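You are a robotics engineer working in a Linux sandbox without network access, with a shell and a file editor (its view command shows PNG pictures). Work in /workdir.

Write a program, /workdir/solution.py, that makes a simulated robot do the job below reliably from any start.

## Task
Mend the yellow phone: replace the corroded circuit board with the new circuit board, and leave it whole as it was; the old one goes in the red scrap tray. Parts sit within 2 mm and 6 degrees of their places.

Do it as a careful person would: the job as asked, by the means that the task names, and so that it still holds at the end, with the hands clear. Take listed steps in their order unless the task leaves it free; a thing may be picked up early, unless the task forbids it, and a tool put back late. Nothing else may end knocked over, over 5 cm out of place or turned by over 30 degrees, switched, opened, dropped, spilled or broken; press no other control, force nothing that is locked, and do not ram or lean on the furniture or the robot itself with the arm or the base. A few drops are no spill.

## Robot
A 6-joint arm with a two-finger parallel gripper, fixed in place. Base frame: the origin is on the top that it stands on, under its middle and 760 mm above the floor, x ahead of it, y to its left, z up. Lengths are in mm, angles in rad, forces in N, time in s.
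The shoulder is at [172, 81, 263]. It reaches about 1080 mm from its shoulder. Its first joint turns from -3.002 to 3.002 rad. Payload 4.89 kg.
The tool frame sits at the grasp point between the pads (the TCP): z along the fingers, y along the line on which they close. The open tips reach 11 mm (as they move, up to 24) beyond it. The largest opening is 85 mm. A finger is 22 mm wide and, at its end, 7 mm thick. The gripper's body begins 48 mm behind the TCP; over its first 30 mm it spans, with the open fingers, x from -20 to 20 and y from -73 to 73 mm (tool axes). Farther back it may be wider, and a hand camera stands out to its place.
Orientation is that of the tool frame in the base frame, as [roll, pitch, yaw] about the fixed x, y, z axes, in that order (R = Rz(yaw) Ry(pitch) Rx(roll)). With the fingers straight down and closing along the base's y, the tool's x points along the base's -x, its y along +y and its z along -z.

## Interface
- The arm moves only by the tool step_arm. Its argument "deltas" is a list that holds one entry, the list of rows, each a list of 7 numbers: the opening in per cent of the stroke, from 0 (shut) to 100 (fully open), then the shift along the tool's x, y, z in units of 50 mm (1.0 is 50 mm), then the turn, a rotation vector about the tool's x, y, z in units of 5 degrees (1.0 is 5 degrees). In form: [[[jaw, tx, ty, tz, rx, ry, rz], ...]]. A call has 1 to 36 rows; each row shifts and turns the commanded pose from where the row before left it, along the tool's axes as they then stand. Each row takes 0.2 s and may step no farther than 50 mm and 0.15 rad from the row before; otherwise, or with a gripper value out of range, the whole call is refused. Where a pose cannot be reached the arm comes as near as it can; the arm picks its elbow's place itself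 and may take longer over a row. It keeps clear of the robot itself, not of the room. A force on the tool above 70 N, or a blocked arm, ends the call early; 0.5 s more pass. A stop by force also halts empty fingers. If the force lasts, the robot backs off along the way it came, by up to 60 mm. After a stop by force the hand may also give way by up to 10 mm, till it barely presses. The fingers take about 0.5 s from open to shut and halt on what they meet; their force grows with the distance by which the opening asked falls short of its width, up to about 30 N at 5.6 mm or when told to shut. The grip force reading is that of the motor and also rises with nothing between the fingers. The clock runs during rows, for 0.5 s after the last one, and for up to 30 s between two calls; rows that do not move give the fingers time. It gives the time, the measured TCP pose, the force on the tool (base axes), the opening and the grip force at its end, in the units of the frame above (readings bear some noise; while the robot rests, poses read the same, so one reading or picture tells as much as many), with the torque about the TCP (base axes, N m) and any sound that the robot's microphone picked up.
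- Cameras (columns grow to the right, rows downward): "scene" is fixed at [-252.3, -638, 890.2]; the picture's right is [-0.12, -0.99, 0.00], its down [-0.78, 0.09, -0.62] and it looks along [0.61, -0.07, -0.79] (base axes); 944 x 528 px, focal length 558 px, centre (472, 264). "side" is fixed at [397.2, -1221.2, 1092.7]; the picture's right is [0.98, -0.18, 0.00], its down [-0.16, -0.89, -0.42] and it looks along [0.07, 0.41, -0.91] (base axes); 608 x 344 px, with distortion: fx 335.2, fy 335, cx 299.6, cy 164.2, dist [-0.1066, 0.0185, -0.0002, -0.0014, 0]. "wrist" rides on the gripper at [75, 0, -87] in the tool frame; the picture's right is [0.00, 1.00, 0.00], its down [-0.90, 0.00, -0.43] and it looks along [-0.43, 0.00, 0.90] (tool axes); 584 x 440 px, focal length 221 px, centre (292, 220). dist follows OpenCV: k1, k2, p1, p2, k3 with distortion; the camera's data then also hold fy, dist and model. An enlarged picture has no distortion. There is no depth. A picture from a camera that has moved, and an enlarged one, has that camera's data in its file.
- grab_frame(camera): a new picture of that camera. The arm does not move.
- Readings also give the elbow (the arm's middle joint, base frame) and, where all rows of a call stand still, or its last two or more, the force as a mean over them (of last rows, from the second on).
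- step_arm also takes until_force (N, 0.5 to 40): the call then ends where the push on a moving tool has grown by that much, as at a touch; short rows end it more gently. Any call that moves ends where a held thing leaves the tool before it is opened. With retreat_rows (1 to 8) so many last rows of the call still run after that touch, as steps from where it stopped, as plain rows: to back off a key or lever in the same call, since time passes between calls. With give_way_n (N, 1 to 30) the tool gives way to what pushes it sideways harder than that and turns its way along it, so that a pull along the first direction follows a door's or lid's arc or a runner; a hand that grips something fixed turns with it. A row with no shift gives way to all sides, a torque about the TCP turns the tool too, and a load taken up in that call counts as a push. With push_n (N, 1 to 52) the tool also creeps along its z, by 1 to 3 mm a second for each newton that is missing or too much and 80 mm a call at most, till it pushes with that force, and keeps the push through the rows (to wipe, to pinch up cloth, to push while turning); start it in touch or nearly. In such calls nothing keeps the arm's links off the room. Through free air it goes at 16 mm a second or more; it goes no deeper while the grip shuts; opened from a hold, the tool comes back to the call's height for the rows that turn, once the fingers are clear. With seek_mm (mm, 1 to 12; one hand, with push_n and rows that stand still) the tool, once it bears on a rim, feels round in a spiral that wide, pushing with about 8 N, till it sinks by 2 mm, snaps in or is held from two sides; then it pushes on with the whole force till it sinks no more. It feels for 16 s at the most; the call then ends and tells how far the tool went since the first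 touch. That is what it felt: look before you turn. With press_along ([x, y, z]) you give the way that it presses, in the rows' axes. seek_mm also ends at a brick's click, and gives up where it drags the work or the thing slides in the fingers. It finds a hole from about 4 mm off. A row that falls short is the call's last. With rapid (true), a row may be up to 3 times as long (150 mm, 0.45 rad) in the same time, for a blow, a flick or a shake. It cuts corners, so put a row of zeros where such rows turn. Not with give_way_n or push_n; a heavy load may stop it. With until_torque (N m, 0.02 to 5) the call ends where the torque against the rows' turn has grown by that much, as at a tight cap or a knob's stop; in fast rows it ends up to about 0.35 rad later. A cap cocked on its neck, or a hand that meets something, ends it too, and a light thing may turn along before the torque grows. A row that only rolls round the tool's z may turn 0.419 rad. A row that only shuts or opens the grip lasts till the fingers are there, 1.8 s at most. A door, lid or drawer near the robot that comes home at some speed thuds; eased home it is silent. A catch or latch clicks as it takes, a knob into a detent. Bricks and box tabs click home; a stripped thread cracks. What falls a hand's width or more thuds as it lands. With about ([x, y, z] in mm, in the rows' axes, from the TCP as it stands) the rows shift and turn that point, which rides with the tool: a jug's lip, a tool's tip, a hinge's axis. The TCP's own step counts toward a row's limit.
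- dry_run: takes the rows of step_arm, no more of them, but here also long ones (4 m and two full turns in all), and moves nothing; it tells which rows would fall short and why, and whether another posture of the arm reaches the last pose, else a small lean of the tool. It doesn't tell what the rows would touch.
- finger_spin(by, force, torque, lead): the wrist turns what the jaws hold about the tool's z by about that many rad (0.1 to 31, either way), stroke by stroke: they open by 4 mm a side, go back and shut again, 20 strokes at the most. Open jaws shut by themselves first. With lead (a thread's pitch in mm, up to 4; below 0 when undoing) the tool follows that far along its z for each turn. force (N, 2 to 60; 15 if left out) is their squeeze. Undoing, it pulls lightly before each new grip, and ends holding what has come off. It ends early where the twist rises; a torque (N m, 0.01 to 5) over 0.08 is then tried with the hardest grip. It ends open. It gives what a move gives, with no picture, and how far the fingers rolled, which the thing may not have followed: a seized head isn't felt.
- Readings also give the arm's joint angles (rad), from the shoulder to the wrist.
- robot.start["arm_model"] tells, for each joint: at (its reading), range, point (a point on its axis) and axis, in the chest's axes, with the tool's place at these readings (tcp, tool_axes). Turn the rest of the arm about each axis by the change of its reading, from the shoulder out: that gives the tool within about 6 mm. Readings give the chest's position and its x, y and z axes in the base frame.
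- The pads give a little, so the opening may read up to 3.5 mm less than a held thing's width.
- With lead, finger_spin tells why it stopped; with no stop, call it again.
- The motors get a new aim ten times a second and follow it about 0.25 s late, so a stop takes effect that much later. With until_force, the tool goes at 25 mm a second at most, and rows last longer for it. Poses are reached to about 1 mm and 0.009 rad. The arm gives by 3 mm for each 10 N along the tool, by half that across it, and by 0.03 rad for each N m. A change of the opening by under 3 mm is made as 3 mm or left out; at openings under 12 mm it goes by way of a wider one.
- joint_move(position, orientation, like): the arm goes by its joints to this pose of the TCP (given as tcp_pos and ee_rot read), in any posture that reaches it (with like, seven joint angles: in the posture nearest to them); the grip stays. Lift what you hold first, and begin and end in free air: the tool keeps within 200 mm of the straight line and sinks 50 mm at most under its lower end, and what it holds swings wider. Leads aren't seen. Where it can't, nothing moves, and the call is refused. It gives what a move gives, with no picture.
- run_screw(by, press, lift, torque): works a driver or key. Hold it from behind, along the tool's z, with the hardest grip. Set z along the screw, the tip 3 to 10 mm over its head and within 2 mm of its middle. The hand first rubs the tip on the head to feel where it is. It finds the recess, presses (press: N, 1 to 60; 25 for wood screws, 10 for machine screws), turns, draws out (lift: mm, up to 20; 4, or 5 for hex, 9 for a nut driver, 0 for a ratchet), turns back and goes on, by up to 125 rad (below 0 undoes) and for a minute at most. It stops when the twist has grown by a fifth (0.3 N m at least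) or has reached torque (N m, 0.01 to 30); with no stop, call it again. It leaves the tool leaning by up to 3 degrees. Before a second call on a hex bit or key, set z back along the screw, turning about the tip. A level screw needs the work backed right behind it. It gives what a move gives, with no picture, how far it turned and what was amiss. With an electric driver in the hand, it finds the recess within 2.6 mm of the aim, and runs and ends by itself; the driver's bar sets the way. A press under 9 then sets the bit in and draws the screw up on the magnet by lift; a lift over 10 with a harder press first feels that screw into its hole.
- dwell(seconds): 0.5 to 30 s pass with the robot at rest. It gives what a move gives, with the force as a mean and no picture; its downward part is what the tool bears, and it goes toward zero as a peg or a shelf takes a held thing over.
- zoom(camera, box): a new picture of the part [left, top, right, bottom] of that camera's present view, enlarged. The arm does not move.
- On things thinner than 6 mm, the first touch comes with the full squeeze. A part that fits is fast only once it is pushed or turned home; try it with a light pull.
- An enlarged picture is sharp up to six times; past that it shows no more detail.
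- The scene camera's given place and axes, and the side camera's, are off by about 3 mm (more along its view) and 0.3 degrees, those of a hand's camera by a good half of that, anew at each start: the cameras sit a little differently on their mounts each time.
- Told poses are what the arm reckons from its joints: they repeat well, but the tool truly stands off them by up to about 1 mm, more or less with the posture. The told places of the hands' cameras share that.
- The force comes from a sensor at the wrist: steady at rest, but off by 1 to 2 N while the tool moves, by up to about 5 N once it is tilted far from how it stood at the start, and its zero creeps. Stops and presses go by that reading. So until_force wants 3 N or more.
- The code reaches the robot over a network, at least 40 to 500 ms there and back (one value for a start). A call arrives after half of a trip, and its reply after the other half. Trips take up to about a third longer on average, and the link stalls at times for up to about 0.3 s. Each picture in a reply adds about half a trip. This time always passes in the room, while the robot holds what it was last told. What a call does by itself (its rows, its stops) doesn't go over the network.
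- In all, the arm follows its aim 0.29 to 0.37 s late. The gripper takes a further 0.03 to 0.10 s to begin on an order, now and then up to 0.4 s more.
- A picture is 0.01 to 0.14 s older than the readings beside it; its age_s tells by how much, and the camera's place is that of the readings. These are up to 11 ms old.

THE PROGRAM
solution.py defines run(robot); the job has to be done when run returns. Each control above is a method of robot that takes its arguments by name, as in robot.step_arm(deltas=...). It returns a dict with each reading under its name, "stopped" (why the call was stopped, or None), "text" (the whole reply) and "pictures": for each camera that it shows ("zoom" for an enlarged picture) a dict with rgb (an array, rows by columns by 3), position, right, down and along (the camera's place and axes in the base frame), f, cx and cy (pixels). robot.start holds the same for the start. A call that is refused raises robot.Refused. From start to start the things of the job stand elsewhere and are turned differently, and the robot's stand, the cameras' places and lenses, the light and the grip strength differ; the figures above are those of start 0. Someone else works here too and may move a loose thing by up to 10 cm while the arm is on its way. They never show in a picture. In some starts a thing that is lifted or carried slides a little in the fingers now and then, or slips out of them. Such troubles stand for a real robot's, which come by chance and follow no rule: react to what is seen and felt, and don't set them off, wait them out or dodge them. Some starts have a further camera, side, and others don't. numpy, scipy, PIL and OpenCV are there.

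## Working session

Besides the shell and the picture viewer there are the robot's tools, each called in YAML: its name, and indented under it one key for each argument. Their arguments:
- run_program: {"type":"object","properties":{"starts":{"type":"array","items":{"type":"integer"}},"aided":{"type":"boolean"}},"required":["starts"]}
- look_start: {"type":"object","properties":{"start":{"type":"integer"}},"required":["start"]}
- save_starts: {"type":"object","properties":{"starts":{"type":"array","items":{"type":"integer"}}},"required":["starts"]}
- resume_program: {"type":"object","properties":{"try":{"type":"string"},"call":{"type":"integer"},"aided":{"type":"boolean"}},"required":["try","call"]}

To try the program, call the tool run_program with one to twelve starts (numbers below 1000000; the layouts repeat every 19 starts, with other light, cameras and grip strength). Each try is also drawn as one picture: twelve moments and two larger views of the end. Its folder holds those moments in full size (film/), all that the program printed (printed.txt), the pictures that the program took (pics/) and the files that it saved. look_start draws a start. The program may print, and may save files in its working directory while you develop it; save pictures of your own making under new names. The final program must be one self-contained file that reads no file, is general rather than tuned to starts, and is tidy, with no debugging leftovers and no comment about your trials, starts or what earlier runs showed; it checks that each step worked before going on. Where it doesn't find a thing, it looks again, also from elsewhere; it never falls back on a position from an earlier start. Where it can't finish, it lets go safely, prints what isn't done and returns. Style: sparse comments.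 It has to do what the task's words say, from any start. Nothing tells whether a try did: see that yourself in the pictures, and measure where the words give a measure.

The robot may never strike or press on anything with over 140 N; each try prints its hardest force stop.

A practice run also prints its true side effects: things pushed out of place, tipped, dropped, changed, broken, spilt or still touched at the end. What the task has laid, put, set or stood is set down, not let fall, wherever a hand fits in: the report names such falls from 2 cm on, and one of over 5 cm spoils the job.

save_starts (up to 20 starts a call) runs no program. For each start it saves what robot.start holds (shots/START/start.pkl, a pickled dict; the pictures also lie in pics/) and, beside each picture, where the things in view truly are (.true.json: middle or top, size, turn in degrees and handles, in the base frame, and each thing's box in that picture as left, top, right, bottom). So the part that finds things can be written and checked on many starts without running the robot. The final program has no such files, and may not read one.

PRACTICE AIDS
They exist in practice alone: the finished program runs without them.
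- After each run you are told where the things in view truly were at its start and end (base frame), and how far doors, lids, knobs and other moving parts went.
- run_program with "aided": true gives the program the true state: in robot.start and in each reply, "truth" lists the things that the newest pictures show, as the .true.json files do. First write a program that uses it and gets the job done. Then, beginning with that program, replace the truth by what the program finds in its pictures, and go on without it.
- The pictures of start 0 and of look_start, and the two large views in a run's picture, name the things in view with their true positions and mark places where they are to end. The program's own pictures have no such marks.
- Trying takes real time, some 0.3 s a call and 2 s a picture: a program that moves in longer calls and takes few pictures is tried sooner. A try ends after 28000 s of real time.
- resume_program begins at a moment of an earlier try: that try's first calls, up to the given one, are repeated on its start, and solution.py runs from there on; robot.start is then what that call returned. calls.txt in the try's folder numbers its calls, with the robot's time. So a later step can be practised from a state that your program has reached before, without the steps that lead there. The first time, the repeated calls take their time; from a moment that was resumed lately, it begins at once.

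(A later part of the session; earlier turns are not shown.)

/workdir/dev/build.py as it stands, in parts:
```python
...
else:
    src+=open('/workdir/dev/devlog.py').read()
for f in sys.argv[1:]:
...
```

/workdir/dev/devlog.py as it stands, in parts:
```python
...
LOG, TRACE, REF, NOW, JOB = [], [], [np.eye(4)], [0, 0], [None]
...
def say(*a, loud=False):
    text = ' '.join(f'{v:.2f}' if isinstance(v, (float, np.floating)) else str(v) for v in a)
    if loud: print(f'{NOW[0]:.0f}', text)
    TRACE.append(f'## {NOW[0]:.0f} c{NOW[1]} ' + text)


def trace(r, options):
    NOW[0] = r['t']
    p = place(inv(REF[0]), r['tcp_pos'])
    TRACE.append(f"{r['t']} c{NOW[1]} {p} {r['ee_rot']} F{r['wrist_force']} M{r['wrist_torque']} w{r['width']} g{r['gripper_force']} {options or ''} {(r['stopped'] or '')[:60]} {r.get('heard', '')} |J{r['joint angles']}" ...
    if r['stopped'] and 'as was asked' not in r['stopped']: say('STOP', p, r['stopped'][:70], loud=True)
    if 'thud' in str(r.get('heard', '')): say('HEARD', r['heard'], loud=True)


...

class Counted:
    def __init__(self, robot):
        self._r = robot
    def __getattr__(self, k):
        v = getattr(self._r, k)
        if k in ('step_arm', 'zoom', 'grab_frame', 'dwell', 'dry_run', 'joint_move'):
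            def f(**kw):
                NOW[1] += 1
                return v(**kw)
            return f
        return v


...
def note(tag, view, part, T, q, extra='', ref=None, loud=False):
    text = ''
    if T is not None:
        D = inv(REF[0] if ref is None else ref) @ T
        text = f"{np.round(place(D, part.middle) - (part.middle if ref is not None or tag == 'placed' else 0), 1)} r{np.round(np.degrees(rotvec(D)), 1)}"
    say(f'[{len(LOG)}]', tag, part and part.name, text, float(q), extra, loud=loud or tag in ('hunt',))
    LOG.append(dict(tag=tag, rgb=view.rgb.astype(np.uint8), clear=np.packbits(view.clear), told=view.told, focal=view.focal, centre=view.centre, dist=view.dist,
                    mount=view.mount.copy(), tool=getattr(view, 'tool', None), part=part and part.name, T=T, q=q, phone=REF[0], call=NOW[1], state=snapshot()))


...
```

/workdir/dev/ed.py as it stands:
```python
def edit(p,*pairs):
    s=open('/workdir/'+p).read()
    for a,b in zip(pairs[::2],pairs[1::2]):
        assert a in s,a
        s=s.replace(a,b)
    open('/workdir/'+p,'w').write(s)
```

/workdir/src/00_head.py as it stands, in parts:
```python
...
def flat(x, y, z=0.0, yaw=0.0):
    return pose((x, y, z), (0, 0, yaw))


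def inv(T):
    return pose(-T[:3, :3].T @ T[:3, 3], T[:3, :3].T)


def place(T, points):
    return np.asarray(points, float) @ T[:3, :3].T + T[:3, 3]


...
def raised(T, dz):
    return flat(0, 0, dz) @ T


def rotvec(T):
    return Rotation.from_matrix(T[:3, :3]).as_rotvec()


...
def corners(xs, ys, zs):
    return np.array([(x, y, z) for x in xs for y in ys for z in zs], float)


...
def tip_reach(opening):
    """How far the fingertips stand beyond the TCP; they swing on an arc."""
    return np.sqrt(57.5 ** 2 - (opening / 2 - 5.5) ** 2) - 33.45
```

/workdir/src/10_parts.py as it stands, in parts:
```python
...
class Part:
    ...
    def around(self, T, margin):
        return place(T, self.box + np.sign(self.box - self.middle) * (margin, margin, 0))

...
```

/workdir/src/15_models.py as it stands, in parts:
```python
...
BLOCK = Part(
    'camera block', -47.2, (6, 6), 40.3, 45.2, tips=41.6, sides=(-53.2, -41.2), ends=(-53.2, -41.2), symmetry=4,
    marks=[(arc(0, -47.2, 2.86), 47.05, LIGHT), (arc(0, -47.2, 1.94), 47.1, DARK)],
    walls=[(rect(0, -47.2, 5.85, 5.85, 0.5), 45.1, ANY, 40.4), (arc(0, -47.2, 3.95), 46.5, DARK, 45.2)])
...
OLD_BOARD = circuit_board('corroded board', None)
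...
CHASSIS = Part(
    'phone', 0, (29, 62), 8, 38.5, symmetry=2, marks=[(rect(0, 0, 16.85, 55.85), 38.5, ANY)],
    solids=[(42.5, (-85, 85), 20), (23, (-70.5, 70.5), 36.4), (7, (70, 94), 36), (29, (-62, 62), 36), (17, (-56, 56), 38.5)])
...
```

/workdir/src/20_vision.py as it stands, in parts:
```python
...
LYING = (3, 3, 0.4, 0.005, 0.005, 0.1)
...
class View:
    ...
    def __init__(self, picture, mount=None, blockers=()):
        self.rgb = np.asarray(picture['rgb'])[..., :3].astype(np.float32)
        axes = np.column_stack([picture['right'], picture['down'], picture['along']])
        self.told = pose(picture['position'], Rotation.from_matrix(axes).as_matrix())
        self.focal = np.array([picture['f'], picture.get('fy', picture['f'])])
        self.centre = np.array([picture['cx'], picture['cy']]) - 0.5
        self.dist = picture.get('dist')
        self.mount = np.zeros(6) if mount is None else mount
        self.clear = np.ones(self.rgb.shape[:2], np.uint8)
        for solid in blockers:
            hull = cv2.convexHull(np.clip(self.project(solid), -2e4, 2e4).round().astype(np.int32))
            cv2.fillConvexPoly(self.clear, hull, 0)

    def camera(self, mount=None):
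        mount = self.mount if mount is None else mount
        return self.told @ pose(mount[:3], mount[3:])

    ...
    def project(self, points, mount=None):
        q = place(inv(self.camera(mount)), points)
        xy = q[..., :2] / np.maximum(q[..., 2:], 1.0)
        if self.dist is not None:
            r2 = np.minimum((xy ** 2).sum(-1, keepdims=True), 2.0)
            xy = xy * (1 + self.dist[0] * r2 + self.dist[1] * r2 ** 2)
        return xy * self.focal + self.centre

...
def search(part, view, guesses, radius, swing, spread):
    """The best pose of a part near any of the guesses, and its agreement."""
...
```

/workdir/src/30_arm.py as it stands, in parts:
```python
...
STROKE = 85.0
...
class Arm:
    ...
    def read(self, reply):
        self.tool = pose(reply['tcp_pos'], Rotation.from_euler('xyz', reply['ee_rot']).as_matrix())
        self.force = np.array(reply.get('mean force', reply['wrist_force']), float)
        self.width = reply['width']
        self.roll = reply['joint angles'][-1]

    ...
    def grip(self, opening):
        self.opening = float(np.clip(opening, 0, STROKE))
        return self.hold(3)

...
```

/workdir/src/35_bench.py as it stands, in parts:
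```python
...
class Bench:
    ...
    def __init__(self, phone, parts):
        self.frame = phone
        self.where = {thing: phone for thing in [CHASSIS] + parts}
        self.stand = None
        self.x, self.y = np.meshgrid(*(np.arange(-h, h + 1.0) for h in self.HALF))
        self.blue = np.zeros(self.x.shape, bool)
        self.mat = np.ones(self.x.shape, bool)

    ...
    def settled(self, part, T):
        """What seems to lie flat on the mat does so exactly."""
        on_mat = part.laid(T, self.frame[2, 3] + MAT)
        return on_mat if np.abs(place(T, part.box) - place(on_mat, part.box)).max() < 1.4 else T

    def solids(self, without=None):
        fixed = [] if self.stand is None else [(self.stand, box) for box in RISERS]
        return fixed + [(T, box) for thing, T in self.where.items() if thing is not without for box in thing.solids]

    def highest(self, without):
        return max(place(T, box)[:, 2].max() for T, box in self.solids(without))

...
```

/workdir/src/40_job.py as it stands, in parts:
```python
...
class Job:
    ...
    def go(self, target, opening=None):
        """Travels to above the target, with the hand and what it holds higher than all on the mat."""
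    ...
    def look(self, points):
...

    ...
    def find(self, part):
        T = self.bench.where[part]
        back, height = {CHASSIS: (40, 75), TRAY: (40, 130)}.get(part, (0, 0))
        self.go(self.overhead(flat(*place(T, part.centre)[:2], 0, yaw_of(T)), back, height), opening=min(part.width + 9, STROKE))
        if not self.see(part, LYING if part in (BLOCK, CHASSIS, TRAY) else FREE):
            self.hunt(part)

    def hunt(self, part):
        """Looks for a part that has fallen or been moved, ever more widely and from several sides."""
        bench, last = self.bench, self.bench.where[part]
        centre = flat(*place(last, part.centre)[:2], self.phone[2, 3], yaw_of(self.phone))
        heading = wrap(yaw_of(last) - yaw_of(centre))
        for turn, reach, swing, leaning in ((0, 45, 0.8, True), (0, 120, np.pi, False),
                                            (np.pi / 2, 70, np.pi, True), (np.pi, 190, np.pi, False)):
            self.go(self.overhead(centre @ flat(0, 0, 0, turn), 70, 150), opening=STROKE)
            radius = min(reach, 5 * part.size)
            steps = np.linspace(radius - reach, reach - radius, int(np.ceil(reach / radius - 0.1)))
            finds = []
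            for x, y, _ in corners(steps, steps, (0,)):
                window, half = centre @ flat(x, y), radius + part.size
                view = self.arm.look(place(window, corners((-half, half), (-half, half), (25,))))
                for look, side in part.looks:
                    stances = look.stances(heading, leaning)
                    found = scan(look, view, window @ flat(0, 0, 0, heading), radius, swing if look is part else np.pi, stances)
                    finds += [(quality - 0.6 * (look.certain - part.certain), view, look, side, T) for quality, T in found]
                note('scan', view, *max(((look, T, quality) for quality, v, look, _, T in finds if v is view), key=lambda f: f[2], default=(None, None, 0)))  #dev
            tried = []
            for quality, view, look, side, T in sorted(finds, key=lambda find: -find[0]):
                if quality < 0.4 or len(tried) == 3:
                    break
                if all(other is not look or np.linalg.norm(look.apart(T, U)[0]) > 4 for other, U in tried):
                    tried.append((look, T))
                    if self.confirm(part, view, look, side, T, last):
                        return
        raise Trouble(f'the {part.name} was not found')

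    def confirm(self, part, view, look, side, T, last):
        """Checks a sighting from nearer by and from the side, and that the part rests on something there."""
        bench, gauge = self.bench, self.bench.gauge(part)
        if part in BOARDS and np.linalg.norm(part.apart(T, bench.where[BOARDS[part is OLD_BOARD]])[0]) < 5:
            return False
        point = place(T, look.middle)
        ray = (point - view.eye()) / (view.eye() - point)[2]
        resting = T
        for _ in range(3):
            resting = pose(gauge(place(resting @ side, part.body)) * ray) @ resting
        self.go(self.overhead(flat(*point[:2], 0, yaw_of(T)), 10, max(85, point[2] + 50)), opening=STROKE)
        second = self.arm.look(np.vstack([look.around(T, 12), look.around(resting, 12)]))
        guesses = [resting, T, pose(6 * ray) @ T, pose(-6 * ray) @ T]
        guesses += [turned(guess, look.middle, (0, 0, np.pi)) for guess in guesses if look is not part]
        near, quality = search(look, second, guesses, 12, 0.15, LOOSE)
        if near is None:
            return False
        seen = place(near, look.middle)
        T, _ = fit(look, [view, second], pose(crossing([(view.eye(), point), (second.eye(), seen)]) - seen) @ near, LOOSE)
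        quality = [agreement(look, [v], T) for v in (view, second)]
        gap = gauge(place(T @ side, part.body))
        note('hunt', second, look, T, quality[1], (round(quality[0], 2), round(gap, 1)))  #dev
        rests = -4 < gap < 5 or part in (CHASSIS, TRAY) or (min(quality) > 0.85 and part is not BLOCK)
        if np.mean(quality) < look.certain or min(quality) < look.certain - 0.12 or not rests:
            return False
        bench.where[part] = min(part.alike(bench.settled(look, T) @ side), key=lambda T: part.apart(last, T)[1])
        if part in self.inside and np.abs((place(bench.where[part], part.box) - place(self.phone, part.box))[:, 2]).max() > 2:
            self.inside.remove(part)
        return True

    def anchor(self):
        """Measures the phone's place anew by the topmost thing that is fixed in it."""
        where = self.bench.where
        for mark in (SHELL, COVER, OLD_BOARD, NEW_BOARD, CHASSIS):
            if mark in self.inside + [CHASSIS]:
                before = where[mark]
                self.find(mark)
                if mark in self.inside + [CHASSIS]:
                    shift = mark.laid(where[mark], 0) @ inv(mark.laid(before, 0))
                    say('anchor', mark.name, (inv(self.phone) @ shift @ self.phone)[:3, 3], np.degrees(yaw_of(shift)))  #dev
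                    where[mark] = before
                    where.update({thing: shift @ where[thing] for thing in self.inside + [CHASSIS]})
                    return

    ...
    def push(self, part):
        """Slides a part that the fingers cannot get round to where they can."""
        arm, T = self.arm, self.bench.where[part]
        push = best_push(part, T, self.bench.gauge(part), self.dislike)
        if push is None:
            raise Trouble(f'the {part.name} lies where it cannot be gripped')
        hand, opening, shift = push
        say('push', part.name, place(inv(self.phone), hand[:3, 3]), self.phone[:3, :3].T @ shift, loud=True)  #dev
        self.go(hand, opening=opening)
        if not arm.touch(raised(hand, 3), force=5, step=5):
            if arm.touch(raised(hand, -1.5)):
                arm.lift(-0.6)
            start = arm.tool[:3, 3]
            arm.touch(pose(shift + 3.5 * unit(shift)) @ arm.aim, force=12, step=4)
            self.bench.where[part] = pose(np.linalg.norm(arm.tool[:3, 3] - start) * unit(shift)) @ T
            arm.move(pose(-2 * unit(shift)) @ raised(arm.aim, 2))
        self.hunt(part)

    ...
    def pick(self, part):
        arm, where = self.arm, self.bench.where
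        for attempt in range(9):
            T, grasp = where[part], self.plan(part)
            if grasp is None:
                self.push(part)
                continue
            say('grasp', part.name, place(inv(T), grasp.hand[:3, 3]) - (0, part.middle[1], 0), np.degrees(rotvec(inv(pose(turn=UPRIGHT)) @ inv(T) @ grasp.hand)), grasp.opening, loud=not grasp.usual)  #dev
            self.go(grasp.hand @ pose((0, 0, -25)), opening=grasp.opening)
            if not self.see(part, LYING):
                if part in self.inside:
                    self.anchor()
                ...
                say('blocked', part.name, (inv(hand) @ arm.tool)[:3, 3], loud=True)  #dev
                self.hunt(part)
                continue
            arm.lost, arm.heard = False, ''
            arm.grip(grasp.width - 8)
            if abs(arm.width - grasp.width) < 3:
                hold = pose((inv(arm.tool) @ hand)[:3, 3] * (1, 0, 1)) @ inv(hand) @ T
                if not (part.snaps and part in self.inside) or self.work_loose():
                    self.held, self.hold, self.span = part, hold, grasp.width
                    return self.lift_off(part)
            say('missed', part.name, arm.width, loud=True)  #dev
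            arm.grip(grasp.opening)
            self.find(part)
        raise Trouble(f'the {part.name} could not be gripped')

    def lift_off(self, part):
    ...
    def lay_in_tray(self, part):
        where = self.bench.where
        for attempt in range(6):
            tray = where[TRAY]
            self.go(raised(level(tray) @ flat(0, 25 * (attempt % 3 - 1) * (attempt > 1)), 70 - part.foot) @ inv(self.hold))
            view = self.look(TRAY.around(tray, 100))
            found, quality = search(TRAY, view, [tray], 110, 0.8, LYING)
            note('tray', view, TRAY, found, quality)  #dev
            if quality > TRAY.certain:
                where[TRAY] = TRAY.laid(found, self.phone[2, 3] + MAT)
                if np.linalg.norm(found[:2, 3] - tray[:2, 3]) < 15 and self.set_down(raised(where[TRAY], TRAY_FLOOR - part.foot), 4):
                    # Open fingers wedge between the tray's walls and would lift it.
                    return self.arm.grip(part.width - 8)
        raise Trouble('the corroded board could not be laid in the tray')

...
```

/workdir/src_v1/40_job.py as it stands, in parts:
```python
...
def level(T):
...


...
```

View /tmp/m.png

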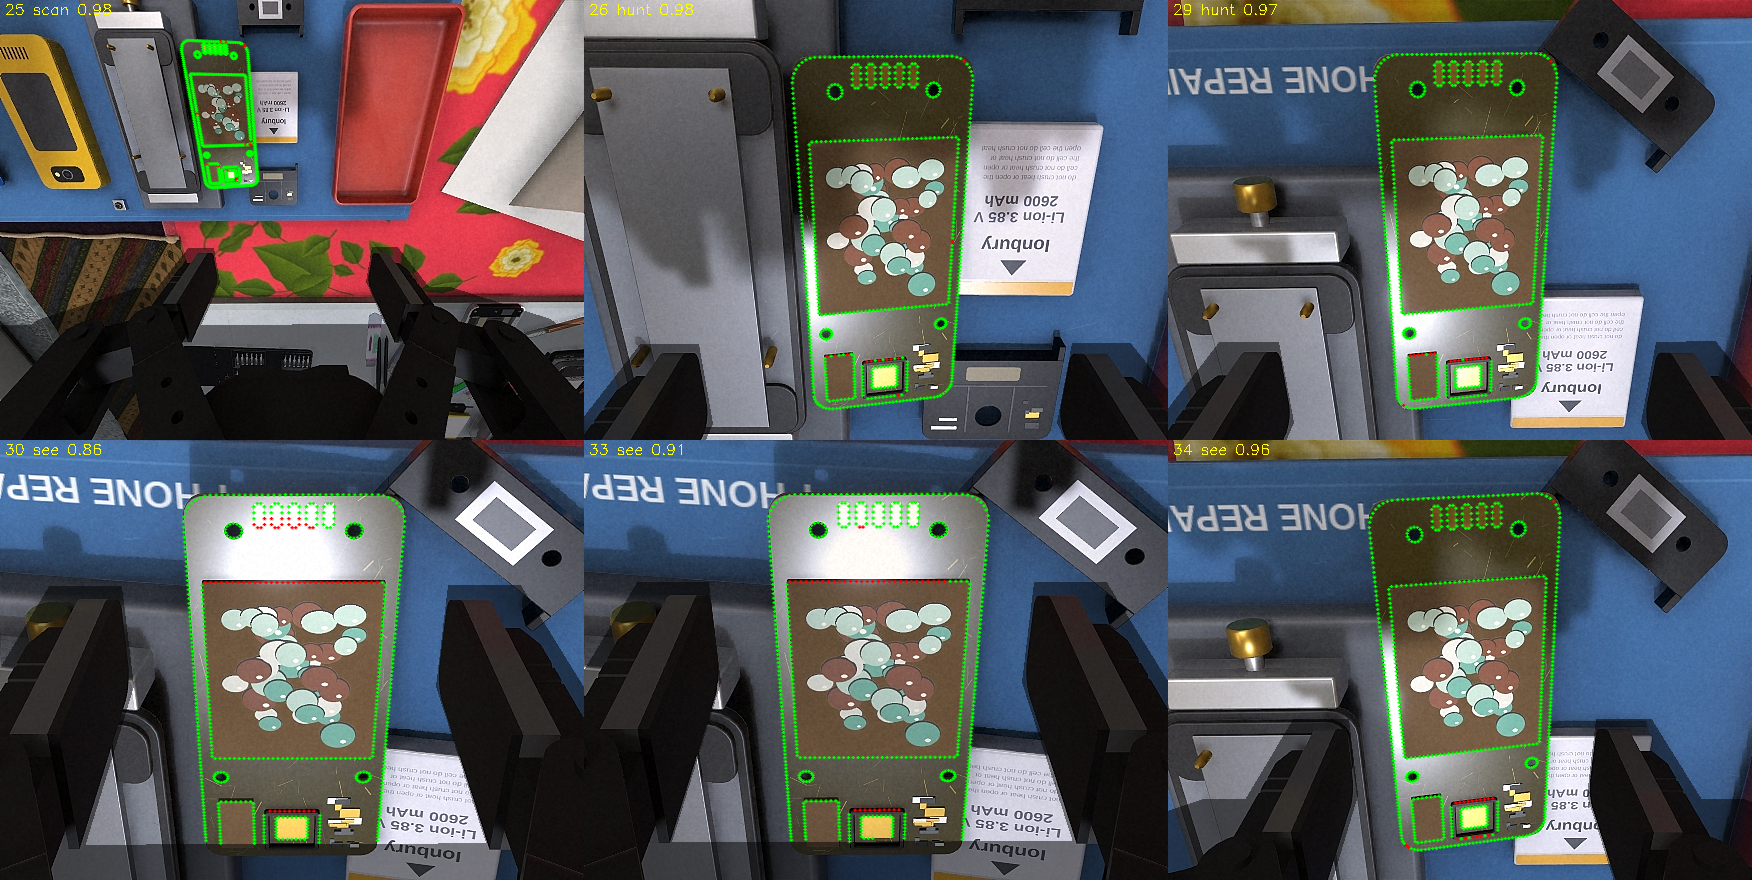

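```bash
cd /workdir && for f in runs/0{15,22,23,28}_*/trace.txt; do awk -v f=$(basename $(dirname $f)) '/^## /{ if ($0 ~ /SLIP/) {print f, $2, $5,$6, "| grip at", g, "| prev", pp, "| stop", p; s=1} else if (s && $0 ~ /(hunt|locate|found)/ && $0 ~ /(0\.9|1\.0|0\.8)/) {print "      ->", substr($0,1,110); s=0}; next} {pp=p; p=$0; sub(/\] .*/,"]",p); if ($0 ~ / g[1-3][0-9]\./ && !h) {g=$1; h=1}; if ($0 ~ / g0\./) h=0}' $f; done | cut -c1-190
```

```text
015_start8 56 battery  | grip at 52.1 | prev 55.1 c35 [ 0.55  8.91 74.23] | stop 56.5 c36 [100.75   8.5   73.63]
      -> ## 58 c38 [11] hunt battery [65.4  5.2 11.4] r[-1.   0.1  0.4] 0.98 
022_start16 281 battery  | grip at 277.4 | prev 280.6 c185 [99.85  8.4  73.93] | stop 281.4 c186 [91.05  8.99 72.83]
      -> ## 284 c189 [37] hunt battery [100.4   6.8  12.2] r[-0.3  1.3  0.1] 0.88 
022_start16 298 battery  | grip at 292.4 | prev 295.9 c195 [98.85  6.4  74.43] | stop 297.6 c196 [-1.85  7.41 75.13]
      -> ## 299 c198 [39] hunt battery [100.5   6.3  12.2] r[-0.2 -0.6 -1. ] 0.89 
022_start17 92 camera cover | grip at 85.2 | prev 90.7 c62 [ 92.24 -62.59  74.24] | stop 92.2 c64 [ 92.59 -62.38  58.64]
      -> ## 95 c67 [16] hunt camera cover [ 87.1 -62.2  16.2] r[ 1.7  1.8 -6.8] 0.98 
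022_start17 125 camera block | grip at 118.4 | prev 122.7 c86 [-66.17 -82.11  76.74] | stop 125.0 c88 [-66.31 -81.97  43.74]
      -> ## 132 c93 [22] hunt camera block [-102.1  -48.3   35.6] r[-10.8  -0.8  -1.1] 0.50 
028_start13 95 camera cover | grip at 89.6 | prev 93.6 c64 [  0.45 -36.91  74.13] | stop 95.2 c65 [ 95.09 -61.54  69.93]
      -> ## 100 c70 [17] hunt camera cover [ 87.9 -62.4  16.1] r[ 0.6  0.1 -3.5] 1.00 (np.float64(1.0), np.float64(0.5)
028_start22 126 corroded board | grip at 121.9 | prev 124.6 c92 [-0.39 -0.64 69.53] | stop 125.8 c93 [116.07  -0.49  80.43]
      -> ## 131 c98 [22] hunt corroded board [99.4  0.9 17.8] r[ -1.5 -24.6   0.2] 0.40 (np.float64(0.37), np.float64(-
```

```bash
cd /workdir && python - <<'E'
exec(open('dev/ed.py').read())
edit('src/20_vision.py',
'''        for solid in blockers:
            hull = cv2.convexHull(np.clip(self.project(solid), -2e4, 2e4).round().astype(np.int32))
            cv2.fillConvexPoly(self.clear, hull, 0)
''','''        for solid in blockers:
            self.hide(solid)

    def hide(self, solid):
        hull = cv2.convexHull(np.clip(self.project(solid), -2e4, 2e4).round().astype(np.int32))
        cv2.fillConvexPoly(self.clear, hull, 0)
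''')
edit('src/35_bench.py',
"        self.stand = None\n","        self.stand, self.snags = None, []\n",
"        return fixed + [(T, box)","        return fixed + self.snags + [(T, box)",
'''    def highest(self, without):
''','''    def add_snag(self, hand, opening):
        """Keeps the fingers from going again where a grip has failed."""
        depths = tip_reach(opening) + np.array([-6, 10])
        self.snags += [(hand, corners((-6, 6), s * (opening / 2 + np.array([1, 7])), depths)) for s in (-1, 1)]

    def highest(self, without):
''')
edit('src/40_job.py',
"((0, 45, 0.8, True), (0, 120, np.pi, False),","((0, 42 if part is BLOCK else 70, 0.8, True), (0, 120, np.pi, False),",
'''                    if self.confirm(part, view, look, side, T, last):
                        return
''','''                    if self.confirm(part, view, look, side, T, last):
                        return self.review(part, view)
''',
'''    def anchor(self):
''','''    def review(self, part, view):
        """Follows what a fallen or pushed part has shifted around it."""
        where = self.bench.where
        view.hide(part.around(where[part], 1))
        for other in where.keys() - {part, CHASSIS, *self.inside}:
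            if np.linalg.norm(place(where[other], other.centre) - place(where[part], part.centre)) < other.size + part.size + 30:
                T, quality = search(other, view, [where[other]], 40, 1.0, LYING)
                note('review', view, other, T, quality)  #dev
                if quality > 0.7:
                    where[other] = self.bench.settled(other, T)

    def anchor(self):
''',
'''        arm, T = self.arm, self.bench.where[part]
        push =''','''        arm, T = self.arm, self.bench.where[part]
        self.bench.snags = []
        push =''',
'''                self.hunt(part)
                continue
            arm.lost''','''                self.bench.add_snag(arm.tool, grasp.opening)
                self.hunt(part)
                continue
            arm.lost''',
'''                    self.held, self.hold, self.span = part, hold, grasp.width
''','''                    self.held, self.hold, self.span, self.bench.snags = part, hold, grasp.width, []
''',
'''            arm.grip(grasp.opening)
            self.find(part)
''','''            arm.grip(grasp.opening)
            self.bench.add_snag(hand, grasp.opening)
            self.find(part)
''',
"self.go(raised(level(tray) @ flat(0, 25 * (attempt % 3 - 1) * (attempt > 1)), 70 - part.foot) @ inv(self.hold))",
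"self.go(level(tray) @ flat(0, 25 * (attempt % 3 - 1) * (attempt > 1)) @ inv(self.hold))",
"for attempt in range(9):\n            T, grasp","for attempt in range(12):\n            T, grasp")
edit('dev/devlog.py',
"                NOW[1] += 1\n","                NOW[1] += 1\n                if k == 'step_arm' and DROPS: return inject(v, kw)\n",
"class Counted:",'''DROPS = {}
RNG = [None]


def inject(step, kw):
    job = JOB[0]
    if RNG[0] is None:
        RNG[0] = np.random.default_rng(int(np.asarray(job.robot.start['pictures']['wrist']['rgb']).sum()) + DROPS.get('seed', 0))
    rows, rng = kw['deltas'][0], RNG[0]
    side = np.array([np.hypot(r[1], r[2]) * 50 for r in rows])
    if not job.held or side.sum() < 40:
        return step(**kw)
    key = (job.held.name, OLD_BOARD in job.inside or job.held is OLD_BOARD)
    if key in DROPS or rng.random() > DROPS.get(job.held.name, DROPS['p']):
        DROPS[key] = 0
        return step(**kw)
    DROPS[key] = 1
    d = rng.uniform(0, side.sum()); i = int(np.searchsorted(np.cumsum(side), d))
    f = (d - side[:i].sum()) / side[i]
    wide = min(100, 100 * (job.span + 4) / STROKE)
    new = [[r[0]] + [v * (i + f) / (i + 1) for v in r[1:]] for r in rows[:i + 1]] + [[wide] + rows[i][1:]]
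    if i == len(side) - 2: new[-1] = [wide] + [v * (1 - f) for v in rows[i][1:]]
    new += [[wide] + [0] * 6]
    reply = step(deltas=[new])
    say('INJECT', job.held.name, f'{d:.0f}/{side.sum():.0f}', loud=True)
    reply['stopped'] = 'injected, as was asked: the held thing left the tool'
    return reply


class Counted:''',
"say('STOP', p, r['stopped'][:70], loud=True)","say('STOP', p, r['stopped'][:50], loud=True)",
"loud=loud or tag in ('hunt',))","loud=loud)")
edit('src/40_job.py',
"(round(quality[0], 2), round(gap, 1)))  #dev","f'{quality[0]:.2f} gap {gap:.1f}')  #dev",
"        if part in self.inside and np.abs(","        say('FOUND', look.name, place(inv(self.phone) @ T, look.middle).round(), np.degrees(rotvec(inv(self.phone) @ T)).round(), loud=True)  #dev\n        if part in self.inside and np.abs(")
E
echo "DROPS.update(p=0.3)" > dev/d1.py; python dev/build.py dev/d1.py
```

```text
1505 lines
```

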